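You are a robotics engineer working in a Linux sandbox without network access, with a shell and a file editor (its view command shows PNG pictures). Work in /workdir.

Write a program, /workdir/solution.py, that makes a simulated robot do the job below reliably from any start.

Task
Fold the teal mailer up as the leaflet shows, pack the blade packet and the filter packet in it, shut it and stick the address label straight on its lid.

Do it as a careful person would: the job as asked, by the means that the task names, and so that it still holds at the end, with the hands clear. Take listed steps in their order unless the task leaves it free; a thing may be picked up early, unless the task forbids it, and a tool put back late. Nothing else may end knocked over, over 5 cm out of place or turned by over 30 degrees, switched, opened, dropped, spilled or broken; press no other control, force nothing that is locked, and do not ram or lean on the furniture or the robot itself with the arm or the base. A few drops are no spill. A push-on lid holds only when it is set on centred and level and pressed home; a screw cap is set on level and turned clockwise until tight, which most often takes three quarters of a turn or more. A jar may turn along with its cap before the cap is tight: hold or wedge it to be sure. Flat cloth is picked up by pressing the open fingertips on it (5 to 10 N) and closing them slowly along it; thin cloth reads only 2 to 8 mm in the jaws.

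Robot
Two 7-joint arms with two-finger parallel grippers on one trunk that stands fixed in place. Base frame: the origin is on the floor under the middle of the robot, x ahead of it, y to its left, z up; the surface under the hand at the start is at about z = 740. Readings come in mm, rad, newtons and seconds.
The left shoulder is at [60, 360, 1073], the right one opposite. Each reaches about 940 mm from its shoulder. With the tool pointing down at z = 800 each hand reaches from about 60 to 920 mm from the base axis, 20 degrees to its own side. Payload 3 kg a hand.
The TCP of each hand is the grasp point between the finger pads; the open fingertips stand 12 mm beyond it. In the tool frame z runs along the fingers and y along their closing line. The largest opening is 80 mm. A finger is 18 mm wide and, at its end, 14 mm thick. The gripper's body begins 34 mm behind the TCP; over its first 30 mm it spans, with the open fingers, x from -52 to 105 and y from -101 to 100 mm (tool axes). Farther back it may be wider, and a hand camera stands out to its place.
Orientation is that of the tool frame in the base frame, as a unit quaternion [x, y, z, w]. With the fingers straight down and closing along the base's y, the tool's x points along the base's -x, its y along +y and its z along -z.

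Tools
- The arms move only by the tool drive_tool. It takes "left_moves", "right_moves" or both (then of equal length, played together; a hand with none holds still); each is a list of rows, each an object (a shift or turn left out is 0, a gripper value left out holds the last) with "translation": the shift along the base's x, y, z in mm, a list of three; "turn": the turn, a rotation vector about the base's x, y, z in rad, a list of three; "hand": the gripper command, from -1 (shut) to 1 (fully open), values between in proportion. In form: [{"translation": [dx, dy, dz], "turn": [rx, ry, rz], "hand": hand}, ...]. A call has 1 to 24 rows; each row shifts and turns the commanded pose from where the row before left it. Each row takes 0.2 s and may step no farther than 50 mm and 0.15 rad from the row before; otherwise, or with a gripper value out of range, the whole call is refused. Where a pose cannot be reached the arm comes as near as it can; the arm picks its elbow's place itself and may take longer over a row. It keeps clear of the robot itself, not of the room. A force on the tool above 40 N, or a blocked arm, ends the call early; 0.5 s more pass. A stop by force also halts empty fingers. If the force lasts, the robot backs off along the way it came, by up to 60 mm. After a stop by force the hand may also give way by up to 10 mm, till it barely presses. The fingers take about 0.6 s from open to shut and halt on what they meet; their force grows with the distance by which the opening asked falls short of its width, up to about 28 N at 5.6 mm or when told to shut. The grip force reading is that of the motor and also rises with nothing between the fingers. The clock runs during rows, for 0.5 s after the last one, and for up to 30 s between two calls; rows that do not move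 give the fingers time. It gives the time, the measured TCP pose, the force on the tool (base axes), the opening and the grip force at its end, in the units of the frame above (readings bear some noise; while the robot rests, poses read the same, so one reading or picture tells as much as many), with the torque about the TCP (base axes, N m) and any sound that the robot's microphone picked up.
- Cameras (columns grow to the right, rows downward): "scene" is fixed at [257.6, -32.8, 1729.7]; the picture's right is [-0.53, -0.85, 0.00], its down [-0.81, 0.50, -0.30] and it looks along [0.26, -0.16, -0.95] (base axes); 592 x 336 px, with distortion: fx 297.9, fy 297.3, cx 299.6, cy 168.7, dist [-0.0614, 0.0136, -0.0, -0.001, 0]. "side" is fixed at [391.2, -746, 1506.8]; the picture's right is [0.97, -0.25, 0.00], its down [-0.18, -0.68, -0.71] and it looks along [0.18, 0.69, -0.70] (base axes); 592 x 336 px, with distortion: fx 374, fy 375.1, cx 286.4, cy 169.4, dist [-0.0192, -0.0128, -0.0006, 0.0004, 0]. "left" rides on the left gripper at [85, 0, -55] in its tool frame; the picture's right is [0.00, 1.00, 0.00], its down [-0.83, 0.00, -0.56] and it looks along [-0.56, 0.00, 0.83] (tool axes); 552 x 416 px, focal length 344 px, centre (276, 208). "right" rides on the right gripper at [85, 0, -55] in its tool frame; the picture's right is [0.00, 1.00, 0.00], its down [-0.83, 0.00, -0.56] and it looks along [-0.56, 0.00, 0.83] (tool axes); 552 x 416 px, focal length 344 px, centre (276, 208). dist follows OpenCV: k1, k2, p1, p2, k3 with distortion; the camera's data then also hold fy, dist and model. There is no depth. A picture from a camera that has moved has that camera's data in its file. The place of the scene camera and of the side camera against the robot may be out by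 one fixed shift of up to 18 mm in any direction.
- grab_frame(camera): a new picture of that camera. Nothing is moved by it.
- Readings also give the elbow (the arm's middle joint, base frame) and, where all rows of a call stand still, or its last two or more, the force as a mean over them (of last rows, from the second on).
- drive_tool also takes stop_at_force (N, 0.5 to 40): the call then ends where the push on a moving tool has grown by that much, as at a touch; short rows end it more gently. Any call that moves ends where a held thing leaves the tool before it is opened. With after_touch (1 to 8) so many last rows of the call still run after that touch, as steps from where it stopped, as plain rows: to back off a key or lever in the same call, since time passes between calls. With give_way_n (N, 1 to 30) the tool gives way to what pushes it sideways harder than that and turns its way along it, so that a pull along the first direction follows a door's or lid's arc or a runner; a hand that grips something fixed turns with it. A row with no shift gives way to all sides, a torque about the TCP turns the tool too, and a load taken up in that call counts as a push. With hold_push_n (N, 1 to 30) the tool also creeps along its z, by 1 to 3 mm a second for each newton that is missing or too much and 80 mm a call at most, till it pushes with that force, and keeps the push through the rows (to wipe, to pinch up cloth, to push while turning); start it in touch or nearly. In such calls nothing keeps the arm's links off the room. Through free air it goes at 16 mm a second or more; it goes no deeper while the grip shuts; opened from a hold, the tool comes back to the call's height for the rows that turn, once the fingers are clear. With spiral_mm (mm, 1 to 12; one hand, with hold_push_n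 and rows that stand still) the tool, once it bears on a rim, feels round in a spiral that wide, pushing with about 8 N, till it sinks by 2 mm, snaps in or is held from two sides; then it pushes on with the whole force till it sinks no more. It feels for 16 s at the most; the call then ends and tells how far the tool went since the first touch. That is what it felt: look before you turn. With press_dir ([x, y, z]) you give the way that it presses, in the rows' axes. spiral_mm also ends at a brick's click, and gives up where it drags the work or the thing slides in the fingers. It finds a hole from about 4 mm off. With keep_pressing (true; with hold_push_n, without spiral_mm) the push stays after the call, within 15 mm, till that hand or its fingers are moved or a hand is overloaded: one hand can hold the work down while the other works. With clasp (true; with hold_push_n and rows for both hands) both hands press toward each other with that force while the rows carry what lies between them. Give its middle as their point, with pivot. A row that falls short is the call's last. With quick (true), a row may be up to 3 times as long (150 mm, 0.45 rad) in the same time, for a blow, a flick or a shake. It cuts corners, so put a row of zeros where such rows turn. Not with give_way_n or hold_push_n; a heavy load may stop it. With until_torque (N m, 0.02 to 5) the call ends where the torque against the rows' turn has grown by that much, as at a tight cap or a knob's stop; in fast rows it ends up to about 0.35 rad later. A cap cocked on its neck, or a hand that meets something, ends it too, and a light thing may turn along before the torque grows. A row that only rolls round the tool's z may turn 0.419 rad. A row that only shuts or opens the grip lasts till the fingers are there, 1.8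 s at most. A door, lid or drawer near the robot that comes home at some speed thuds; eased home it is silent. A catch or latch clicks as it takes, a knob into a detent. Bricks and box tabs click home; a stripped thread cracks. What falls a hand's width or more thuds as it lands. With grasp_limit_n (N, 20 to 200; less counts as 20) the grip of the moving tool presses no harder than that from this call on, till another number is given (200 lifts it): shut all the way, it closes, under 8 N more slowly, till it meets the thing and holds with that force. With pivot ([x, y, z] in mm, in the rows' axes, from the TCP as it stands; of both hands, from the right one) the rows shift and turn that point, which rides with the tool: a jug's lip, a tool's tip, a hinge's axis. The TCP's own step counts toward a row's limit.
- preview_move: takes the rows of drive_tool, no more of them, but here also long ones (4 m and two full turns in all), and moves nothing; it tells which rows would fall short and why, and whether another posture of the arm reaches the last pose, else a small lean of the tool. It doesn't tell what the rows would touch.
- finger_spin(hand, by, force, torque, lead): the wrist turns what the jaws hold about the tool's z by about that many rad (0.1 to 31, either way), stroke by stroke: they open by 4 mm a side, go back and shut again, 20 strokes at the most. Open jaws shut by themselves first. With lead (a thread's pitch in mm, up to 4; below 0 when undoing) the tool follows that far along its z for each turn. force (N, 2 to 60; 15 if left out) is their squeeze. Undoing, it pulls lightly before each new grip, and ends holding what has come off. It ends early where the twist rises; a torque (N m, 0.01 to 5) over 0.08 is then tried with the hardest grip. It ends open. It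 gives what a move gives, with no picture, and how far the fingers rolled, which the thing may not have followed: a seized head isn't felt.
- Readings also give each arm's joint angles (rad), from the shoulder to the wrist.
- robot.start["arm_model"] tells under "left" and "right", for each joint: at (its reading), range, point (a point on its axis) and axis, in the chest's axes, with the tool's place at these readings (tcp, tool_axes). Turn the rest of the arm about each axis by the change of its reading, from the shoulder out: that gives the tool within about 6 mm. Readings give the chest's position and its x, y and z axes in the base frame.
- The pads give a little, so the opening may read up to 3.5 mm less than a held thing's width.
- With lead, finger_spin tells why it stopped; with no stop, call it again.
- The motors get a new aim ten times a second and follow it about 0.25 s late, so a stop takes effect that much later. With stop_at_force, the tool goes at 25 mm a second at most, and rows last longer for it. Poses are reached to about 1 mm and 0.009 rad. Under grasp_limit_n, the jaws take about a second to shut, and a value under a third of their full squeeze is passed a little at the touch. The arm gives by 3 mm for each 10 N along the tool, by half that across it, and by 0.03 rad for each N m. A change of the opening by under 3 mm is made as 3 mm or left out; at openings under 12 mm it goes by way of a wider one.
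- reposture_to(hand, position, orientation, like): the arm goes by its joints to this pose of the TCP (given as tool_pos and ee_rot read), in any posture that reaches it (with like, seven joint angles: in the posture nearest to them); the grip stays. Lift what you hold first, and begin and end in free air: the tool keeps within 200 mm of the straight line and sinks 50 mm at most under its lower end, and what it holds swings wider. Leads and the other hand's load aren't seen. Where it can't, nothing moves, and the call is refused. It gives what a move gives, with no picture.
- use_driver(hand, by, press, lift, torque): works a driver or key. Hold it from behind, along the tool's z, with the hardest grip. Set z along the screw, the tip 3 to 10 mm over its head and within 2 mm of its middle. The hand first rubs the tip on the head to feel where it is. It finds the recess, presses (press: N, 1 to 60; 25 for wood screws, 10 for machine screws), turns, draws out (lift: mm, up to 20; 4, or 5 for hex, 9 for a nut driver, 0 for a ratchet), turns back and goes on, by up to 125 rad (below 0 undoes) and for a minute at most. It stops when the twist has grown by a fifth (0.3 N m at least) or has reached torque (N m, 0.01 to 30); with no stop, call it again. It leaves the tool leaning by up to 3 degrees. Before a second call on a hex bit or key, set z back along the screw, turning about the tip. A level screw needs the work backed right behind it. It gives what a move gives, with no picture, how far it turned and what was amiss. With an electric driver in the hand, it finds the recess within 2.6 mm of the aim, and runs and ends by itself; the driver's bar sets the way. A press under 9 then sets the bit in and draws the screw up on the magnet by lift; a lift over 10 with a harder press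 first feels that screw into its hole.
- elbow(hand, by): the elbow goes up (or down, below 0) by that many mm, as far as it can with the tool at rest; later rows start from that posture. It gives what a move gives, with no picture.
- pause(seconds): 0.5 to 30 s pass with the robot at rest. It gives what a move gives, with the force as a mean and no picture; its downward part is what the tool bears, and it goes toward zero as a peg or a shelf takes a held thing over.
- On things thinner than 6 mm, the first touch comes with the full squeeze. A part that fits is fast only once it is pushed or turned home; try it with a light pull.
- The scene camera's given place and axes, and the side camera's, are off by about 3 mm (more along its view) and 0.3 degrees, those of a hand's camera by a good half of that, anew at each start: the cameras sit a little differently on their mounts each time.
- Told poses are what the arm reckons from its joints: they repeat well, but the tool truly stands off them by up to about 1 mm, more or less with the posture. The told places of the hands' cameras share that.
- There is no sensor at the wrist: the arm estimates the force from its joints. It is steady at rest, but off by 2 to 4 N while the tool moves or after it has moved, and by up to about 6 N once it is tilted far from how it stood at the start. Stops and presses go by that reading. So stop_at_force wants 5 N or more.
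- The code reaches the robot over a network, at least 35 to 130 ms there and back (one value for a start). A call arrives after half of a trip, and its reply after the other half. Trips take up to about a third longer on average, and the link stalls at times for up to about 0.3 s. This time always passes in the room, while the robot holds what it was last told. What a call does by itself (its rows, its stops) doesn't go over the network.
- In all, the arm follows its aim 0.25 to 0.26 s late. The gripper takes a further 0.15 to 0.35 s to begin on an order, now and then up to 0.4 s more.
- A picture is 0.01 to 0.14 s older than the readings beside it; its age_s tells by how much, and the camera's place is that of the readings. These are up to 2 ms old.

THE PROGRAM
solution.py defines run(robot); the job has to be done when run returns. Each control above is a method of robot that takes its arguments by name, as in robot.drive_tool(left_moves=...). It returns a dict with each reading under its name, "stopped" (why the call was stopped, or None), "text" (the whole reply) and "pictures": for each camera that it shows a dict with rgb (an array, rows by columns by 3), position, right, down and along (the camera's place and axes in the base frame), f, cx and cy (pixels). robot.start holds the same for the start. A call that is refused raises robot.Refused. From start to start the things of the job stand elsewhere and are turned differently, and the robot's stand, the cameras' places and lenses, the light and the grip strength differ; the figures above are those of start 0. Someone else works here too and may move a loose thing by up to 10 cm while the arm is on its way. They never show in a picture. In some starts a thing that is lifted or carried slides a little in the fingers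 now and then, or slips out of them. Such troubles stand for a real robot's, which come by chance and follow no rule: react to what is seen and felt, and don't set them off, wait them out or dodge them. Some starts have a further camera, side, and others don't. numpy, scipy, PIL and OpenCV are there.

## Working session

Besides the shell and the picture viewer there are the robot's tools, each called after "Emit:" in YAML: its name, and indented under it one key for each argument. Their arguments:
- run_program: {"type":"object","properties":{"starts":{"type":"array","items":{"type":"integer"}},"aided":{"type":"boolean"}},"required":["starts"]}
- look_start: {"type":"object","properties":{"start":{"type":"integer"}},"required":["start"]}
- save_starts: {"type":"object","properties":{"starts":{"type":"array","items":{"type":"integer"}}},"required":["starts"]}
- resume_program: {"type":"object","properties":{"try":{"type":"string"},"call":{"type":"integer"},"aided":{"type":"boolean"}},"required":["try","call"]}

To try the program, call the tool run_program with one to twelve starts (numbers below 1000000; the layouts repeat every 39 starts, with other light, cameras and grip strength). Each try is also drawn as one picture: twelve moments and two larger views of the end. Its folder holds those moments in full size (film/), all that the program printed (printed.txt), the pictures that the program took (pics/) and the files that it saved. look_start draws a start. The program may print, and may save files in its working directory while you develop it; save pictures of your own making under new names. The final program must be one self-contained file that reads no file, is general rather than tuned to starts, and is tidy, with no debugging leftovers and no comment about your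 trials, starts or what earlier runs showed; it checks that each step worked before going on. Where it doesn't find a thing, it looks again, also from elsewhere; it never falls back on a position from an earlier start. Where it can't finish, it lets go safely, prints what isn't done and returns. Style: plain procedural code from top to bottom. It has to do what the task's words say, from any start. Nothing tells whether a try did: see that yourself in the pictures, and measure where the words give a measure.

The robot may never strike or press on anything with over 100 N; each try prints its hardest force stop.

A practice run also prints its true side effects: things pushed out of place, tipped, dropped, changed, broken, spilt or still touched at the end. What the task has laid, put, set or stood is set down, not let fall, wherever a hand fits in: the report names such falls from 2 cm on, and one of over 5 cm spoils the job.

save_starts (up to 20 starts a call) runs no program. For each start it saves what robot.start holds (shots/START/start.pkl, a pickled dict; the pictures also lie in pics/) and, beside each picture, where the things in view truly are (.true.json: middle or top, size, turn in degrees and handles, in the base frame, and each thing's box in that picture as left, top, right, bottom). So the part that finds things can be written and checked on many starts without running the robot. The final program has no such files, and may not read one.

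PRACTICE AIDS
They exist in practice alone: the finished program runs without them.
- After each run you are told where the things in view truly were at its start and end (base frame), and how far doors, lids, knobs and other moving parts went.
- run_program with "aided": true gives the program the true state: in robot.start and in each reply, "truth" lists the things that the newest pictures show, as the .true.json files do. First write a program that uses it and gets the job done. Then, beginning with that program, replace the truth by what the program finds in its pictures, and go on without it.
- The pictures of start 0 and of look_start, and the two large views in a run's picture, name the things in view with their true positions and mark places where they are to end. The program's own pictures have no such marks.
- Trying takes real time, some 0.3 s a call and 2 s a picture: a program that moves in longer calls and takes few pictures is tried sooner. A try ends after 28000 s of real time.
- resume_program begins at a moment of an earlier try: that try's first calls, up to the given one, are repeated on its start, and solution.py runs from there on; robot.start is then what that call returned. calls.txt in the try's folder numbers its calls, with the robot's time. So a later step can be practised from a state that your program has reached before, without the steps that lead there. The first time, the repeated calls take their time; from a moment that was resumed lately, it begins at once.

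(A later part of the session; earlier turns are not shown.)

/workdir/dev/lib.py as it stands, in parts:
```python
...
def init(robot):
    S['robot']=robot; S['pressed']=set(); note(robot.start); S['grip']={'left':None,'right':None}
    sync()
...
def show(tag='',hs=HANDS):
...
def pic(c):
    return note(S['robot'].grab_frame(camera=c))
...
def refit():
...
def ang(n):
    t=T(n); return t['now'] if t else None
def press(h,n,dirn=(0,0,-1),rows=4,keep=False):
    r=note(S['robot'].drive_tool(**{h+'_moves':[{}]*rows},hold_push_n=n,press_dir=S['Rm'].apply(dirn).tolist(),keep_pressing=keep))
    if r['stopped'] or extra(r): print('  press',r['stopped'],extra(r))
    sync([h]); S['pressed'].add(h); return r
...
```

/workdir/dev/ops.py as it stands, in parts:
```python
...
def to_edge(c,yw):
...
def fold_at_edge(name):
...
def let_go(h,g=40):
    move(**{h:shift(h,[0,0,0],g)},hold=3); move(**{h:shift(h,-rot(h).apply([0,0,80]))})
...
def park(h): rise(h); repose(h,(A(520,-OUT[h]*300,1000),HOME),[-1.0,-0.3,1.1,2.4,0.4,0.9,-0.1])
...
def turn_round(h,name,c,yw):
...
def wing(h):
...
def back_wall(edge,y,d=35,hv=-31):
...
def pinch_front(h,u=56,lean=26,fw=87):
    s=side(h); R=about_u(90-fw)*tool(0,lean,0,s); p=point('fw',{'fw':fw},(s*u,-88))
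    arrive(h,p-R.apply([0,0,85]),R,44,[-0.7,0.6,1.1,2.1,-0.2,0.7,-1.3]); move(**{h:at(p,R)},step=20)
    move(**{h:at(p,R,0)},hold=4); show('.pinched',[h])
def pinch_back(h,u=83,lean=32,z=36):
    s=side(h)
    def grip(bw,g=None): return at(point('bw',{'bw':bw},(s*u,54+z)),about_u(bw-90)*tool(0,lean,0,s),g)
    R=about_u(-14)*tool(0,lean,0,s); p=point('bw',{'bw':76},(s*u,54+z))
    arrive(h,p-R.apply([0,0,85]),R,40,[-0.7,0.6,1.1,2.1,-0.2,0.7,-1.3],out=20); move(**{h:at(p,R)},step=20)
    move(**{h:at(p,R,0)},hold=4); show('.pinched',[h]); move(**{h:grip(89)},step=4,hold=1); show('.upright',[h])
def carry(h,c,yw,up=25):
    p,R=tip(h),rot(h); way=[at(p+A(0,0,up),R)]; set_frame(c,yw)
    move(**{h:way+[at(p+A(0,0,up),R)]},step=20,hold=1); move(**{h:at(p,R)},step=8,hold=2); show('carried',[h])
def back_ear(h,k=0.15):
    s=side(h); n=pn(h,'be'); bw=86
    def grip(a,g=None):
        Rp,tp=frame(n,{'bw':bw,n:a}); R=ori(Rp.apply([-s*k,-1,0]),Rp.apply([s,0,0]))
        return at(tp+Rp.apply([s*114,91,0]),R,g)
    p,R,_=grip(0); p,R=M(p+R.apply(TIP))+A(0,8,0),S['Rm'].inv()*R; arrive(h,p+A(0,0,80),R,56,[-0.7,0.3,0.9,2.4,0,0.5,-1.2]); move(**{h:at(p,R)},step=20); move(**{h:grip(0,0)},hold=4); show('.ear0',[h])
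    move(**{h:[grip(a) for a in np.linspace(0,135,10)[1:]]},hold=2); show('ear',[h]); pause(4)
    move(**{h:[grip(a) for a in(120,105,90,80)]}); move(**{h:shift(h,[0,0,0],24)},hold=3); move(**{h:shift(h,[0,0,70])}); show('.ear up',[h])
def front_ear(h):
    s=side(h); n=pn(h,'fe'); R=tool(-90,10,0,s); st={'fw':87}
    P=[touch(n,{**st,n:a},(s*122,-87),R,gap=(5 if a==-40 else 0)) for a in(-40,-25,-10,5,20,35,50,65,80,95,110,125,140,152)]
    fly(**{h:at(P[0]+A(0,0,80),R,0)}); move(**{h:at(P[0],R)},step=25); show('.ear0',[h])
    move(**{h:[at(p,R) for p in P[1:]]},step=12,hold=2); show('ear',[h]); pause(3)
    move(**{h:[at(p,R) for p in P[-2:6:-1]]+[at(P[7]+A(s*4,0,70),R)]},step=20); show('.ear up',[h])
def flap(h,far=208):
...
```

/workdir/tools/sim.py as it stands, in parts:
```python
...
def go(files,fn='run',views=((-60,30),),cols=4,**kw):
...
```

```bash
cd /workdir && cat > dev/d.py <<'E'
def first_side(y):
    pinch_front('right'); carry('right',(570,y),90,8); press('right',10,keep=True); show('held')
    back_ear('left'); front_ear('left'); let_go('right'); pic('scene'); show('ears')
    pinch_back('right'); press('right',8,keep=True); show('held')
    flap('left'); let_go('right'); park('left'); park('right');  pic('scene'); refit(); show('first')
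def second_side():
    pinch_front('left',52); carry('left',(570,0),90); press('left',10,keep=True); back_ear('right'); front_ear('right'); flap('right',88); let_go('left')
    park('left'); park('right'); pic('side'); pic('scene'); show('end')
def run(robot):
    init(robot); refit(); edge=465
    to_edge((edge+85,-60),-90); refit()
    fold_at_edge('fw'); refit()
    turn_round('right','fw',(edge+238,-60),90); pic('scene'); refit()
    fold_at_edge('tf'); pic('side'); refit()
    wing('left'); let_go('right'); pic('side'); refit(); wing('right'); let_go('left'); pic('side'); refit()
    park('left'); park('right')
    back_wall(edge,-60); park('left'); park('right'); pic('scene'); refit(); show('bw')
    first_side(-90)
    if (ang('right wall top') or 90)<80: return
    second_side()
E
cat > /tmp/t.py <<'E'
import sys; sys.path.insert(0,'/workdir/tools')
from post import *
def f(G,rb):
    globals().update({k:v for k,v in G.items() if k not in('PAN','H','P')})
    init(rb); refit(); park('left'); park('right'); first_side(-90)
rb=go(['dev/lib.py','dev/ops.py','dev/d.py'],fn=f,c=(615,-60),yaw=90,edge=465,rest={'fw':89,'tf':92,'llw':93,'rlw':93,'bw':78,'lid':-79,'lfe':-28,'rfe':-28},views=((-120,25),),cols=4)
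E
python3 /tmp/t.py 2>&1 | cut -c1-220
```

```text
9.5 .pinched | r tip[-56.0, -55.8, 35.5] F[-0.0, 0.1, 0.0] g2.8 | box[0, 0, 2] y90.0 t0 | bw=73 fw=87 lfe=-28 llw=93 lid=-83 rfe=-28 rlw=93 tf=92
        F/l:35 F/r:39 Rf+/fw:28 Rf-/fw:28 
12.1 carried | r tip[-56.0, -55.9, 35.5] F[0.0, -0.4, 0.1] g2.8 | box[0, 0, 2] y89.9 t0 | bw=73 fw=87 lfe=-28 llw=93 lid=-83 rfe=-28 rlw=93 tf=92
        F/r:20 Rf+/fw:28 Rf-/fw:29 
13.6 held | l tip[390.0, 50.0, 248.0] F[-0.0, 0.0, 0.0] g80.0 | r tip[-56.0, -55.9, 35.2] F[-0.0, -0.5, 9.9] g2.8 | box[0, 0, 2] y89.9 t0 | bw=73 fw=87 lfe=-28 llw=93 lid=-83 rfe=-28 rlw=93 tf=92
        F/r:10 Rf+/fw:28 Rf-/fw:28 
19.0 .ear0 | l tip[114.1, 56.7, 39.6] F[0.6, 0.8, 6.6] g0.0 | box[0, 0, 2] y89.9 t0 | bw=85 fw=87 lfe=-28 llw=93 lid=-86 rfe=-28 rlw=93 tf=92
        F/l:55 F/r:10 Lf+/rbe:35 Lf-/rbe:29 Rf+/fw:29 Rf-/fw:29 
25.8 ear | l tip[63.7, 35.6, 40.2] F[-4.2, -2.5, 2.0] g2.7 | box[0, 1, 2] y89.9 t0 | bw=86 fw=87 lfe=-28 llw=93 lid=-84 rbe=135 rfe=-28 rlw=93 tf=92
        F/l:9 F/r:11 Lblock/rlw:0 Lf+/rbe:44 Lf-/rbe:36 Rf+/fw:30 Rf-/fw:30 !arms=(55.0, 'l6.10/l5.1')
31.3 .ear up | l tip[90.0, 28.1, 110.4] F[-0.0, -0.0, -0.0] g24.0 | box[0, 1, 2] y90.1 t0 | bw=73 fw=87 lfe=-28 llw=93 lid=-83 rbe=79 rfe=-28 rlw=93 tf=92
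        F/l:38 F/r:11 Lblock/rlw:0 Lf+/rbe:32 Lf-/rbe:32 Rf+/fw:30 Rf-/fw:26 !arms=(59.0, 'l6.10/l5.1')
33.7 .ear0 | l tip[97.8, -98.0, 32.2] F[0.0, 0.0, 0.0] g0.0 | box[0, 0, 2] y90.1 t0 | bw=73 fw=87 lfe=-28 llw=93 lid=-83 rbe=79 rfe=-28 rlw=93 tf=92
        F/l:45 F/r:10 Rf+/fw:30 Rf-/fw:27 
37.6 ear | l tip[60.0, -24.3, 36.1] F[1.1, 0.9, 0.1] g0.0 | box[0, 0, 2] y90.3 t0 | bw=73 fw=87 lfe=-28 llw=93 lid=-83 rbe=79 rfe=152 rlw=93 tf=92
        F/l:15 F/r:11 Lf+/rfe:4 Lf-/rfe:1 Rf+/fw:31 Rf-/fw:27 
40.7 .ear up | l tip[120.8, -29.8, 105.8] F[-0.0, 0.0, -0.0] g0.0 | box[0, 0, 2] y90.1 t0 | bw=73 fw=87 lfe=-28 llw=93 lid=-83 rbe=79 rfe=93 rlw=93 tf=92
        F/l:19 F/r:10 Lf+/rfe:2 Rf+/fw:29 Rf-/fw:28 
42.9 ears | l tip[120.8, -29.8, 105.8] F[-0.0, 0.0, -0.0] g0.0 | r tip[-91.1, -59.5, 100.1] F[0.0, 0.0, -0.0] g40.0 | box[0, 0, 2] y90.1 t0 | bw=73 fw=89 lfe=-28 llw=93 lid=-83 rbe=79 rfe=93 rlw=93 tf=92
        F/r:43 Rf+/fw:11 Rf-/fw:10 
49.3 .pinched | r tip[-83.0, 62.7, 36.5] F[0.0, 0.0, 0.2] g2.9 | box[0, 0, 2] y90.1 t0 | bw=76 fw=89 lfe=-28 llw=93 lid=-83 rbe=79 rfe=93 rlw=93 tf=92
        F/r:52 Rf+/bw:17 Rf+/lbe:11 Rf-/bw:17 Rf-/lbe:11 
50.6 .upright | r tip[-83.0, 54.7, 37.5] F[0.1, 0.3, 0.2] g2.9 | box[0, 0, 2] y90.1 t0 | bw=89 fw=89 lfe=-28 llw=93 lid=-83 rbe=79 rfe=93 rlw=93 tf=92
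        F/r:4 Rf+/bw:18 Rf+/lbe:11 Rf-/bw:17 Rf-/lbe:12 
52.1 held | l tip[120.8, -29.8, 105.8] F[-0.0, 0.0, -0.0] g0.0 | r tip[-83.0, 54.7, 37.4] F[0.0, 0.3, 8.0] g2.9 | box[0, 0, 2] y90.1 t0 | bw=89 fw=89 lfe=-28 llw=93 lid=-83 rbe=79 rfe=93 rlw=93 tf=92
        F/r:8 Rf+/bw:17 Rf+/lbe:11 Rf-/bw:16 Rf-/lbe:12 
56.4 tilt | l tip[183.1, -8.0, 56.8] F[1.5, -0.2, 0.3] g0.0 | r tip[-99.0, 54.7, 69.7] F[-1.2, 0.2, -0.6] g2.9 | box[-9, 0, 52] y90.2 t16 | bw=84 fw=89 lfe=-28 llw=93 lid=-83 rbe=79 rfe=93 rlw=93 tf=92
        F/l:33 F/r:8 Lbody/riw:2 Lf+mid/riw:1 Rf+/bw:23 Rf+/lbe:12 Rf-/bw:21 Rf-/lbe:12 
60.2 .down | l tip[183.3, -8.0, 56.6] F[2.2, -0.1, -0.3] g0.0 | r tip[-83.4, 54.6, 37.2] F[-2.5, 0.7, 7.9] g2.9 | box[0, -1, 3] y89.6 t1 | bw=88 fw=89 lfe=-28 llw=93 lid=-83 rbe=82 rfe=93 riw=7 rlw=93 row=29 rwt=8 tf=92
        F/l:2 F/r:10 Lbody/riw:0 Lf+mid/riw:8 Lf+/riw:2 Rf+/bw:24 Rf+/lbe:12 Rf-/bw:24 Rf-/lbe:13 
63.1 raised | l tip[102.3, -7.9, 104.0] F[1.4, 0.3, 0.2] g0.0 | r tip[-83.0, 54.3, 37.0] F[-0.3, -1.5, 7.9] g2.9 | box[0, -1, 2] y89.6 t0 | bw=89 fw=89 lfe=-28 llw=93 lid=-83 rbe=90 rfe=93 riw=4 rlw=93 row=87 rwt=5 tf=92
        F/l:11 F/r:9 Lf+mid/riw:1 Lf+/riw:2 Rf+/bw:23 Rf+/lbe:12 Rf-/bw:26 Rf-/lbe:12 
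65.4 over | l tip[77.0, -7.9, 68.5] F[0.0, 0.3, 2.9] g42.0 | r tip[-82.9, 54.4, 36.8] F[0.6, -1.2, 8.0] g2.9 | box[-1, -1, 2] y89.7 t0 | bw=89 fw=89 lfe=-28 llw=93 lid=-83 rbe=90 rfe=93 riw=9 rlw=93 row=90 rwt=73 tf=92
        F/l:10 F/r:8 Lf+/riw:4 Rf+/bw:23 Rf+/lbe:12 Rf-/bw:26 Rf-/lbe:12 
67.7 down | l tip[81.4, -8.0, 28.6] F[-3.0, 0.1, 3.6] g26.3 | r tip[-82.7, 54.4, 36.6] F[1.3, -1.2, 8.0] g2.9 | box[0, -1, 2] y89.9 t0 | bw=89 fw=89 lfe=-28 llw=93 lid=-83 rbe=90 rfe=90 riw=59 rlw=93 row=89 rwt=100 tf=92
        F/l:12 F/r:8 Lf+/riw:9 Rf+/bw:17 Rf+/lbe:12 Rf-/bw:17 Rf-/lbe:12 
69.2 .a | l tip[81.5, -8.0, 21.4] F[-2.9, 0.1, 2.1] g26.3 | box[0, -1, 2] y89.9 t0 | bw=89 fw=89 lfe=-28 llw=93 lid=-83 rbe=90 rfe=90 riw=63 rlw=93 row=89 rwt=99 tf=92
        F/l:7 F/r:8 Lf+/riw:4 Rf+/bw:21 Rf+/lbe:12 Rf-/bw:21 Rf-/lbe:12 
70.5 .b | l tip[81.8, -7.9, 20.4] F[-0.8, 0.4, 1.9] g16.6 | box[0, 0, 2] y90.0 t0 | bw=89 fw=89 lfe=-28 llw=93 lid=-83 rbe=90 rfe=90 riw=71 rlw=93 row=89 rwt=99 tf=92
        F/l:4 F/r:8 Lf+/riw:4 Lf-/row:6 Rf+/bw:21 Rf+/lbe:11 Rf-/bw:21 Rf-/lbe:12 
   click r
71.8 .c | l tip[84.3, -8.1, 20.3] F[-1.3, -0.4, 1.7] g9.2 | box[-1, 0, 2] y89.8 t0 | bw=89 fw=88 lfe=-28 llw=93 lid=-83 rbe=90 rfe=90 riw=90 rlw=93 row=90 rwt=90 tf=92
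        F/l:6 F/r:9 Lf+/riw:30 Lf-/row:29 Rf+/bw:17 Rf+/lbe:12 Rf-/bw:18 Rf-/lbe:11 
75.0 .d | l tip[84.0, -8.0, 15.0] F[-0.0, -0.1, 12.0] g13.0 | box[-1, 0, 2] y89.8 t0 | bw=89 fw=89 lfe=-28 llw=93 lid=-83 rbe=90 rfe=91 riw=90 rlw=93 row=90 rwt=90 tf=92
        F/l:12 F/r:8 Lbody/rwt:16 Lf+/riw:28 Lf-/row:28 Rf+/bw:17 Rf+/lbe:11 Rf-/bw:17 Rf-/lbe:11 
77.7 .e | l tip[84.2, -8.0, 14.9] F[1.2, 0.0, 20.0] g9.3 | box[-1, 0, 1] y89.8 t0 | bw=89 fw=89 lfe=-28 llw=93 lid=-83 rbe=90 rfe=90 riw=90 rlw=93 row=90 rwt=90 tf=92
        F/l:20 F/r:8 Lbody/rwt:20 Lf+/riw:12 Lf-/row:14 Rf+/bw:17 Rf+/lbe:11 Rf-/bw:17 Rf-/lbe:11 
80.3 shut | l tip[84.1, -8.0, 14.9] F[0.2, -0.0, 20.0] g14.0 | box[-1, 0, 1] y89.8 t0 | bw=89 fw=90 lfe=-28 llw=93 lid=-83 rbe=90 rfe=91 riw=90 rlw=93 row=90 rwt=90 tf=92
        F/l:20 F/r:8 Lbody/rwt:21 Rf+/bw:17 Rf+/lbe:11 Rf-/bw:17 Rf-/lbe:11 
82.5 off | l tip[84.0, -8.0, 95.2] F[0.0, 0.0, -0.0] g24.0 | r tip[-83.1, 54.6, 35.6] F[-0.7, 0.0, 8.0] g2.9 | box[-1, 0, 2] y89.8 t0 | bw=89 fw=89 lfe=-28 llw=93 lid=-83 rbe=90 rfe=91 riw=90 rlw=93 row=90 rwt=90 tf=92
        F/l:43 F/r:8 Lbody/rwt:17 Rf+/bw:17 Rf+/lbe:11 Rf-/bw:17 Rf-/lbe:11 
91.3 first | l tip[390.6, 49.4, 248.0] F[-0.0, -0.0, 0.0] g24.0 | r tip[-209.4, 52.7, 248.0] F[-0.0, 0.0, -0.0] g40.0 | box[0, 0, 2] y90.3 t0 | bw=83 fw=89 lfe=-28 llw=93 lid=-83 rbe=90 rfe=91 riw=90 rlw=93 row=90 rwt=90
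        F/l:38 F/r:56 Rf+/bw:10 Rf+/lbe:7 Rf-/bw:11 Rf-/lbe:7 
calls 60 time 91 cpu 21
```

```bash
cd /workdir && tools/mk dev/d.py
```

```text
(no output)
```

Emit:
run_program:
  starts: [31]
  aided: true

```text
start 31: the program ran to its end; ended at 521 s after 217 calls; force stops 0; side effects: none; picture: runs/036_start31/film.png
truly, at the start (base frame, mm): teal mailer middle [595.0, -122.0, 741.0], turned -90.0 degrees; blade packet middle [574.0, 214.0, 748.0], turned 47.0 degrees; teal mailer inside top [599.0, -122.0, 743.0], turned -90.0 degrees; filter packet middle [721.0, 181.0, 748.0], turned -72.0 degrees; address label middle [614.0, -404.0, 815.0], turned -94.0 degrees; teal mailer right front ear middle [514.0, -231.0, 741.0], turned to -0.0 degrees (shut 90.0, open 0.0); teal mailer right outer wall middle [595.0, -240.0, 741.0], turned to -0.0 degrees (shut 90.0, open 0.0); teal mailer right wall top middle [596.0, -272.0, 741.0], turned to 0.0 degrees (shut 90.0, open 0.0); teal mailer right inner wall middle [596.0, -304.0, 741.0], turned to 0.0 degrees (shut 90.0, open 0.0); teal mailer left inner wall middle [594.0, 59.0, 741.0], turned to 0.0 degrees (shut 90.0, open 0.0); teal mailer front wall middle [512.0, -123.0, 741.0], turned to 0.0 degrees (shut 90.0, open 0.0); teal mailer left wall top middle [594.0, 28.0, 741.0], turned to 0.0 degrees (shut 90.0, open 0.0); label feeder middle [659.0, -407.0, 777.0], turned -94.0 degrees; teal mailer left front ear middle [512.0, -14.0, 741.0], turned to -0.0 degrees (shut 90.0, open 0.0); teal mailer right back ear middle [677.0, -230.0, 741.0], turned to 0.0 degrees (shut 90.0, open 0.0); teal mailer left outer wall middle [594.0, -5.0, 741.0], turned to -0.0 degrees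 (shut 90.0, open 0.0)
truly, at the end (base frame, mm): teal mailer middle [571.0, -1.0, 741.0], turned 90.0 degrees; blade packet middle [588.0, 202.0, 748.0], turned 29.0 degrees; teal mailer inside top [567.0, -1.0, 743.0], turned 90.0 degrees; filter packet middle [720.0, 189.0, 748.0], turned -77.0 degrees; address label middle [614.0, -404.0, 815.0], turned -94.0 degrees; red charging lead middle [603.0, 355.0, 743.0]; label feeder middle [659.0, -407.0, 777.0], turned -94.0 degrees; teal mailer left lid wing middle [467.0, -77.0, 827.0], turned to 94.0 degrees (shut 90.0, open 0.0); teal mailer right lid wing middle [466.0, 74.0, 827.0], turned to 95.1 degrees (shut 90.0, open 0.0); teal mailer left wall top middle [572.0, -86.0, 800.0], turned to 89.5 degrees (shut 90.0, open 0.0); teal mailer right wall top middle [571.0, 84.0, 800.0], turned to 88.6 degrees (shut 90.0, open 0.0); teal mailer left back ear middle [541.0, -86.0, 769.0], turned to 89.5 degrees (shut 90.0, open 0.0); teal mailer left outer wall middle [572.0, -89.0, 771.0], turned to 89.5 degrees (shut 90.0, open 0.0); teal mailer right outer wall middle [571.0, 88.0, 771.0], turned to 89.5 degrees (shut 90.0, open 0.0); red charging lead middle [603.0, 463.0, 743.0]; teal mailer left inner wall middle [572.0, -82.0, 771.0], turned to 89.8 degrees (shut 90.0, open 0.0)
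truly, parts that move: teal mailer right front ear turns from 90 (shut) to 0 (open) degrees: -0 at the start, -53.1 to 149.1 on the way, 89.5 at the end; teal mailer right outer wall turns from 90 (shut) to 0 (open) degrees: -0 at the start, -2 to 90.5 on the way, 89.5 at the end; teal mailer right wall top turns from 90 (shut) to 0 (open) degrees: 0 at the start, -0.3 to 99 on the way, 88.6 at the end; teal mailer right inner wall turns from 90 (shut) to 0 (open) degrees: 0 at the start, -0.1 to 110.8 on the way, 90.7 at the end; teal mailer left inner wall turns from 90 (shut) to 0 (open) degrees: 0 at the start, 0 to 107.1 on the way, 89.8 at the end; teal mailer front wall turns from 90 (shut) to 0 (open) degrees: 0 at the start, 0 to 153.2 on the way, 88.9 at the end; teal mailer left wall top turns from 90 (shut) to 0 (open) degrees: 0 at the start, 0 to 99 on the way, 89.5 at the end; teal mailer left front ear turns from 90 (shut) to 0 (open) degrees: -0 at the start, -53.1 to 150.4 on the way, 89.5 at the end
5.2] F[-2.1, -0.8, 10.7] g2.9 | r tip[-183.9, -8.0, 56.7] F[2.0, -0.4, -0.2] g0.0 | box[6, 0, 32] y90.0 t20 | bw=88 fw=87 lfe=86 rbe=89 rfe=89 riw=91 row=90 rwt=89
482.8 .down | l tip[52.3, -56.4, 35.4] F[2.5, 0.8, 8.8] g2.9 | r tip[-183.5, -7.8, 56.8] F[2.0, -0.2, -1.7] g0.0 | box[0, 0, 2] y90.0 t1 | fw=88 lbe=78 lfe=86 liw=8 low=30 lwt=9 rbe=89 rfe=89 riw=91 row=90 rwt=89
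485.8 raised | l tip[52.2, -56.5, 35.4] F[1.8, 0.6, 7.7] g2.9 | r tip[-102.9, -7.8, 104.3] F[-1.7, -0.8, -1.0] g0.0 | box[0, 0, 3] y90.0 t1 | fw=88 lbe=89 lfe=89 liw=6 low=85 lwt=6 rbe=89 rfe=89 riw=91 row=90 rwt=89
488.2 over | l tip[52.2, -56.1, 35.4] F[1.7, -0.8, 6.1] g2.9 | r tip[-77.3, -7.5, 68.7] F[1.2, -0.7, 2.5] g41.8 | box[0, 0, 2] y90.0 t0 | fw=88 lbe=90 lfe=90 liw=12 low=90 lwt=70 rbe=89 rfe=89 riw=91 row=90 rwt=89
490.6 down | l tip[51.4, -55.5, 35.2] F[1.1, -0.5, 7.7] g2.9 | r tip[-81.8, -7.5, 28.5] F[3.5, -2.3, 3.3] g26.2 | box[-1, 0, 2] y90.0 t0 | fw=88 lbe=90 lfe=90 liw=59 low=90 lwt=99 rbe=89 rfe=89 riw=91 row=90 rwt=89
492.2 .a | r tip[-81.5, -8.2, 23.9] F[2.4, -1.9, 5.4] g26.4 | box[-1, 0, 1] y90.0 t0 | fw=88 lbe=90 lfe=90 liw=60 low=90 lwt=99 rbe=89 rfe=89 riw=91 row=90 rwt=89
494.1 .b | r tip[-81.9, -8.2, 23.0] F[1.2, 0.8, 7.7] g19.0 | box[-2, -1, 1] y90.0 t0 | fw=88 lbe=90 lfe=90 liw=81 low=90 lwt=84 rbe=89 rfe=89 riw=91 row=90 rwt=89
  SHORT right [-1.9 -0.3  3.6] 0.006 []
495.6 .c | r tip[-86.4, -8.3, 23.6] F[-2.0, 2.3, 8.8] g9.1 | box[-1, -1, 1] y90.0 t0 | fw=87 lbe=90 lfe=90 liw=107 low=90 lwt=73 rbe=89 rfe=89 riw=91 row=90 rwt=89
  press None ['heard: click, click']
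498.8 .d | r tip[-83.9, -7.8, 15.2] F[-2.6, 2.9, 11.6] g13.9 | box[-1, 0, 1] y90.0 t0 | fw=88 lbe=90 lfe=90 liw=95 low=90 lwt=84 rbe=90 rfe=89 riw=91 row=90 rwt=89
502.2 .e | r tip[-85.6, -8.1, 15.1] F[-9.1, 4.8, 18.8] g9.4 | box[-1, -1, 1] y90.0 t0 | fw=88 lbe=90 lfe=90 liw=94 low=90 lwt=86 rbe=90 rfe=89 riw=91 row=90 rwt=89
505.8 shut | r tip[-84.9, -8.6, 14.6] F[-5.5, 7.6, 21.0] g14.4 | box[0, -1, 1] y90.0 t0 | fw=88 lbe=90 lfe=90 liw=90 low=90 lwt=90 rbe=90 rfe=89 riw=91 row=90 rwt=89
509.0 off | l tip[51.4, -56.4, 35.0] F[2.5, -0.9, 6.2] g2.9 | r tip[-85.7, -9.3, 90.6] F[-0.2, -1.0, -2.4] g24.2 | box[-1, -1, 3] y90.0 t1 | fw=89 lbe=90 lfe=90 liw=90 low=90 lwt=90 rbe=90 rfe=90 riw=91 row=90 rwt=89
521.2 end | l tip[299.5, 50.0, 248.3] F[1.0, -0.2, 1.1] g39.8 | r tip[-299.9, 50.0, 247.8] F[2.8, -0.4, -1.1] g24.2 | box[-1, -1, 1] y90.0 t0 | lbe=90 llw=94 low=90 lwt=90 rbe=90 rlw=95 row=90 rwt=89
```

```bash
cd /workdir; tools/pr 036 | grep -v SHORT | cut -c1-170 | sed -n '4,12p;28,75p'
```

```text
30.8 held | l[-31 -135 91] F[-0 -0 2] g0.0 | r[11 29 8] F[6 -6 23] g79.7 | box[0 0 1] y-90.0 t0 | 
36.8 fw 60 | l[-31 -87 36] F[-1 -5 -2] g0.0 | r[11 31 10] F[4 -3 23] g79.7 | box[0 2 7] y-90.0 t6 | bw=6 fw=41
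40.0 fw 137 | l[-30 -21 36] F[0 -1 4] g0.0 | r[11 31 8] F[4 -1 24] g79.7 | box[-1 3 1] y-90.0 t0 | fw=133
42.9 over | l[-30 -14 27] F[-4 -8 18] g0.0 | r[11 31 8] F[4 -0 23] g79.7 | box[-1 3 1] y-90.0 t0 | fw=148 lfe=-31 rfe=-31
59.5 dwelt | l[-30 -12 25] F[-0 -4 10] g0.0 | r[11 32 8] F[3 0 23] g79.7 | box[-1 3 1] y-90.0 t0 | fw=153 lfe=-53 rfe=-53
62.6 fw 79 | l[-31 -71 45] F[-0 1 1] g0.0 | r[11 32 8] F[3 -0 24] g79.7 | box[-1 3 1] y-90.0 t0 | fw=92 lfe=-29 rfe=-29
64.0 up | l[-71 -110 165] F[-1 -0 0] g0.0 | r[12 28 117] F[1 0 -3] g79.9 | box[-1 3 2] y-90.0 t0 | fw=92 lfe=-29 rfe=-29
76.8 pinched | r[-50 -59 30] F[-0 1 -1] g2.6 | box[0 -6 2] y-90.0 t0 | fw=90 lfe=-29 rfe=-29
79.2 lifted | r[-49 -59 210] F[0 0 -2] g2.6 | box[0 -14 154] y-90.0 t31 | fw=60 lfe=-29 rfe=-29
212.3 .pinched | l[20 210 24] F[0 -1 1] g2.6 | box[0 0 2] y90.0 t0 | rlw=95 tf=104
214.3 lift | l[20 210 69] F[0 -0 -0] g2.6 | r[-160 179 58] F[-0 -0 -0] g0.0 | box[0 3 11] y90.0 t10 | rlw=95 tf=95
220.8 down | l[20 206 23] F[1 -0 13] g2.6 | r[-112 178 7] F[0 -2 -3] g0.0 | box[-1 -1 2] y90.0 t0 | llw=33 rlw=95 tf=113
223.1 100 | l[20 205 23] F[0 0 14] g2.6 | r[-79 164 36] F[-0 1 0] g0.0 | box[3 -2 2] y91.0 t0 | llw=99 rlw=95 tf=113
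225.3 156 | l[20 205 23] F[0 0 14] g2.6 | r[-47 165 19] F[0 -0 0] g0.0 | box[3 -2 2] y91.0 t0 | llw=158 rlw=95 tf=113
241.8 up | l[20 205 23] F[2 0 14] g2.6 | r[-136 165 136] F[1 -0 -3] g0.0 | box[2 -2 2] y91.0 t0 | llw=94 rlw=95 tf=113
259.0 .pinched | l[15 214 24] F[-0 -0 0] g2.6 | box[0 0 2] y90.0 t0 | fw=90 llw=94 rlw=95 tf=96
262.4 carried | l[15 213 24] F[0 0 0] g2.6 | box[0 0 2] y90.0 t0 | fw=90 llw=94 rlw=95 tf=96
272.2 held | l[15 213 25] F[1 -1 0] g2.6 | r[-5 -31 4] F[-3 6 21] g0.0 | box[0 0 1] y90.0 t0 | fw=90 lfe=-29 llw=94 rfe=-29 rlw=95 tf=95
276.4 seesaw | l[14 211 2] F[2 8 4] g2.6 | r[-5 -33 6] F[0 -0 21] g0.0 | box[0 -2 5] y90.0 t3 | bw=3 fw=90 lfe=-29 llw=94 lid=-26 rfe=-29 rlw=95 tf=100
279.4 tent | l[14 181 24] F[1 5 -2] g2.6 | r[-5 -36 7] F[1 -2 20] g0.0 | box[0 -5 6] y90.0 t5 | bw=46 fw=90 lfe=-29 llw=94 lid=-82 rfe=-29 rlw=95 tf=104
282.6 over | l[14 115 70] F[2 8 2] g2.6 | r[-5 -35 5] F[1 -4 20] g0.0 | box[0 -4 1] y90.0 t0 | bw=135 fw=90 lfe=-29 llw=94 lid=-132 rfe=-29 rlw=95 tf=80
300.4 back | l[15 160 84] F[-1 -0 0] g2.6 | r[-5 -35 5] F[0 -2 21] g0.0 | box[0 -4 1] y90.0 t0 | bw=82 fw=90 lfe=-29 llw=94 lid=-80 rfe=-29 rlw=95 tf=94
305.0 free | l[45 153 157] F[0 -0 -1] g39.6 | r[-5 -30 104] F[1 -1 -1] g0.0 | box[0 -3 1] y90.0 t0 | bw=73 fw=90 lfe=-29 llw=94 lid=-80 rfe=-29 rlw=95 tf=94
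313.1 bw | l[360 95 248] F[0 -0 -0] g39.6 | r[-239 94 247] F[-0 -0 -1] g0.0 | box[0 0 1] y90.0 t0 | lfe=-29 llw=94 lid=-80 tf=94
320.5 .pinched | r[-56 -55 35] F[1 -2 -1] g2.9 | box[0 0 2] y90.0 t0 | bw=73 fw=87 lfe=-29 llw=94 lid=-80 rfe=-29
323.3 carried | r[-56 -55 35] F[3 0 0] g2.9 | box[-1 1 2] y90.0 t0 | bw=72 fw=87 lfe=-29 llw=94 lid=-80 rfe=-29
324.7 held | l[390 50 248] F[1 -1 0] g39.6 | r[-56 -56 34] F[1 1 8] g2.9 | box[-1 0 2] y90.0 t0 | bw=72 fw=86 lfe=-29 llw=94 lid=-80 rfe=-29
331.0 .ear0 | l[114 56 39] F[-0 0 0] g2.4 | box[0 0 2] y90.0 t0 | bw=86 fw=87 lfe=-29 rlw=95
338.0 ear | l[65 35 40] F[-3 -2 2] g2.4 | box[1 0 1] y90.0 t0 | bw=85 fw=86 lfe=-29 lid=-78 rbe=135 rfe=-29 rlw=95
348.9 .ear up | l[91 29 111] F[0 -1 -0] g24.2 | box[0 0 2] y90.0 t0 | bw=74 fw=86 lfe=-29 rbe=78 rfe=-29 rlw=95
351.7 .ear0 | l[98 -97 32] F[0 0 0] g0.0 | box[0 0 2] y90.0 t0 | bw=73 fw=86 lfe=-29 rbe=78 rfe=-28
355.7 ear | l[60 -23 36] F[1 0 -0] g0.0 | box[0 0 2] y90.0 t0 | bw=73 fw=87 lfe=-29 rbe=78 rfe=149
362.0 .ear up | l[122 -29 106] F[0 -1 -0] g0.0 | box[0 0 2] y90.0 t0 | bw=73 fw=87 lfe=-29 rbe=78 rfe=85
365.3 ears | l[122 -29 106] F[-0 -1 -1] g0.0 | r[-90 -59 102] F[3 0 0] g39.8 | box[0 0 1] y90.0 t0 | fw=87 lfe=-29 rbe=78 rfe=85
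374.2 .pinched | r[-82 62 36] F[2 -1 -2] g2.6 | box[0 0 1] y90.0 t0 | bw=76 llw=94 lid=-78 rbe=78 rfe=85
375.7 .upright | r[-83 54 37] F[3 -0 2] g2.6 | box[0 0 2] y90.0 t0 | bw=89 llw=94 lid=-78 rbe=78 rfe=85
377.1 held | l[122 -29 106] F[0 -0 0] g0.0 | r[-83 54 37] F[2 0 8] g2.6 | box[0 0 2] y90.0 t0 | bw=89 llw=94 lid=-78 rbe=78 rfe=85
383.3 tilt | l[184 -8 57] F[0 0 2] g0.0 | r[-99 54 68] F[1 0 -0] g2.6 | box[-9 -1 53] y89.0 t17 | bw=84 lfe=-28 liw=3 llw=94 low=3 lwt=4 lid=-78
386.7 .down | l[184 -8 57] F[0 0 -0] g0.0 | r[-83 53 37] F[1 1 7] g2.9 | box[0 -2 2] y90.0 t1 | bw=88 llw=94 lid=-78 rbe=79 rfe=85 riw=9 row=28 rwt=10
389.9 raised | l[103 -8 104] F[1 -0 0] g0.0 | r[-83 53 37] F[1 -1 7] g2.6 | box[-1 -2 2] y90.0 t0 | bw=88 llw=94 lid=-78 rbe=89 rfe=89 riw=5 row=84 rwt=6
392.3 over | l[79 -8 69] F[2 -2 3] g41.8 | r[-83 53 37] F[2 -1 8] g2.9 | box[-1 -2 2] y90.0 t0 | bw=88 llw=94 lid=-78 rbe=90 rfe=90 riw=12 row=90 rwt=69
394.7 down | l[82 -8 30] F[-1 -0 3] g26.2 | r[-82 53 37] F[3 -1 8] g2.6 | box[0 -1 1] y90.0 t0 | bw=88 fw=87 llw=94 rbe=90 rfe=90 riw=60 row=90 rwt=99
396.3 .a | l[81 -8 25] F[-4 -1 8] g26.4 | box[0 -1 1] y90.0 t0 | bw=88 fw=87 llw=94 rbe=90 rfe=90 riw=60 row=90 rwt=99
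397.7 .b | l[81 -8 24] F[-2 1 10] g19.2 | box[0 -1 1] y90.0 t0 | bw=88 fw=87 llw=94 rbe=89 rfe=89 riw=76 row=89 rwt=88
399.6 .c | l[85 -8 24] F[2 2 8] g9.1 | box[0 -1 1] y90.0 t0 | bw=88 fw=87 llw=94 rbe=90 rfe=90 riw=109 row=90 rwt=71
403.5 .d | l[85 -8 16] F[2 2 9] g13.2 | box[0 0 1] y90.0 t0 | bw=89 fw=86 llw=94 rbe=90 rfe=90 riw=108 row=90 rwt=70
  press None ['heard: click click']
406.5 .e | l[85 -9 15] F[4 2 19] g9.4 | box[0 -1 1] y90.0 t0 | bw=88 fw=88 llw=94 rbe=90 rfe=90 riw=99 row=90 rwt=81
410.1 shut | l[83 -9 14] F[4 4 21] g14.4 | box[0 -1 1] y90.0 t0 | bw=89 fw=88 llw=94 rbe=90 rfe=90 riw=91 row=90 rwt=89
412.7 off | l[85 -8 88] F[-0 -1 0] g24.5 | r[-82 53 37] F[2 1 8] g2.6 | box[0 0 2] y90.0 t0 | bw=89 llw=94 lid=-78 rbe=90 rfe=89 riw=90 row=90 rwt=89
424.7 first | l[390 49 248] F[1 -0 -0] g24.5 | r[-210 50 247] F[-0 -0 0] g39.6 | box[0 0 1] y90.0 t0 | bw=89 lfe=-28 llw=94 lid=-78 tf=94
432.0 .pinched | l[52 -55 35] F[0 -0 1] g2.9 | box[0 0 2] y90.0 t1 | bw=89 fw=88 lfe=-28 lid=-78 rbe=90 rfe=89 riw=90 rlw=95 row=90 rwt=89
436.7 carried | l[51 -55 35] F[-0 -1 0] g2.9 | box[-1 1 3] y90.0 t1 | bw=89 fw=88 lfe=-28 lid=-78 rbe=90 rfe=89 riw=90 rlw=95 row=90 rwt=89
444.9 .ear0 | r[-114 56 37] F[2 -2 0] g2.4 | box[-1 1 2] y90.0 t0 | fw=87 llw=94 rbe=89 rfe=89 riw=91 row=90 rwt=89
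451.9 ear | r[-65 36 39] F[1 -3 -0] g2.4 | box[-1 1 2] y90.0 t0 | bw=86 fw=87 lbe=135 llw=94 lid=-84 rbe=89 rfe=89 riw=91 row=90 rwt=89
462.2 .ear up | r[-90 28 109] F[0 -0 -2] g24.2 | box[-1 0 2] y90.0 t0 | bw=87 fw=87 lbe=78 lfe=-28 llw=94 rbe=89 rfe=89 riw=91 row=90 rwt=89
465.0 .ear0 | r[-98 -97 32] F[1 -0 0] g0.0 | box[-1 0 2] y90.0 t0 | bw=87 fw=87 lbe=78 lfe=-28 rbe=89 rfe=89 riw=91 row=90 rwt=89
```

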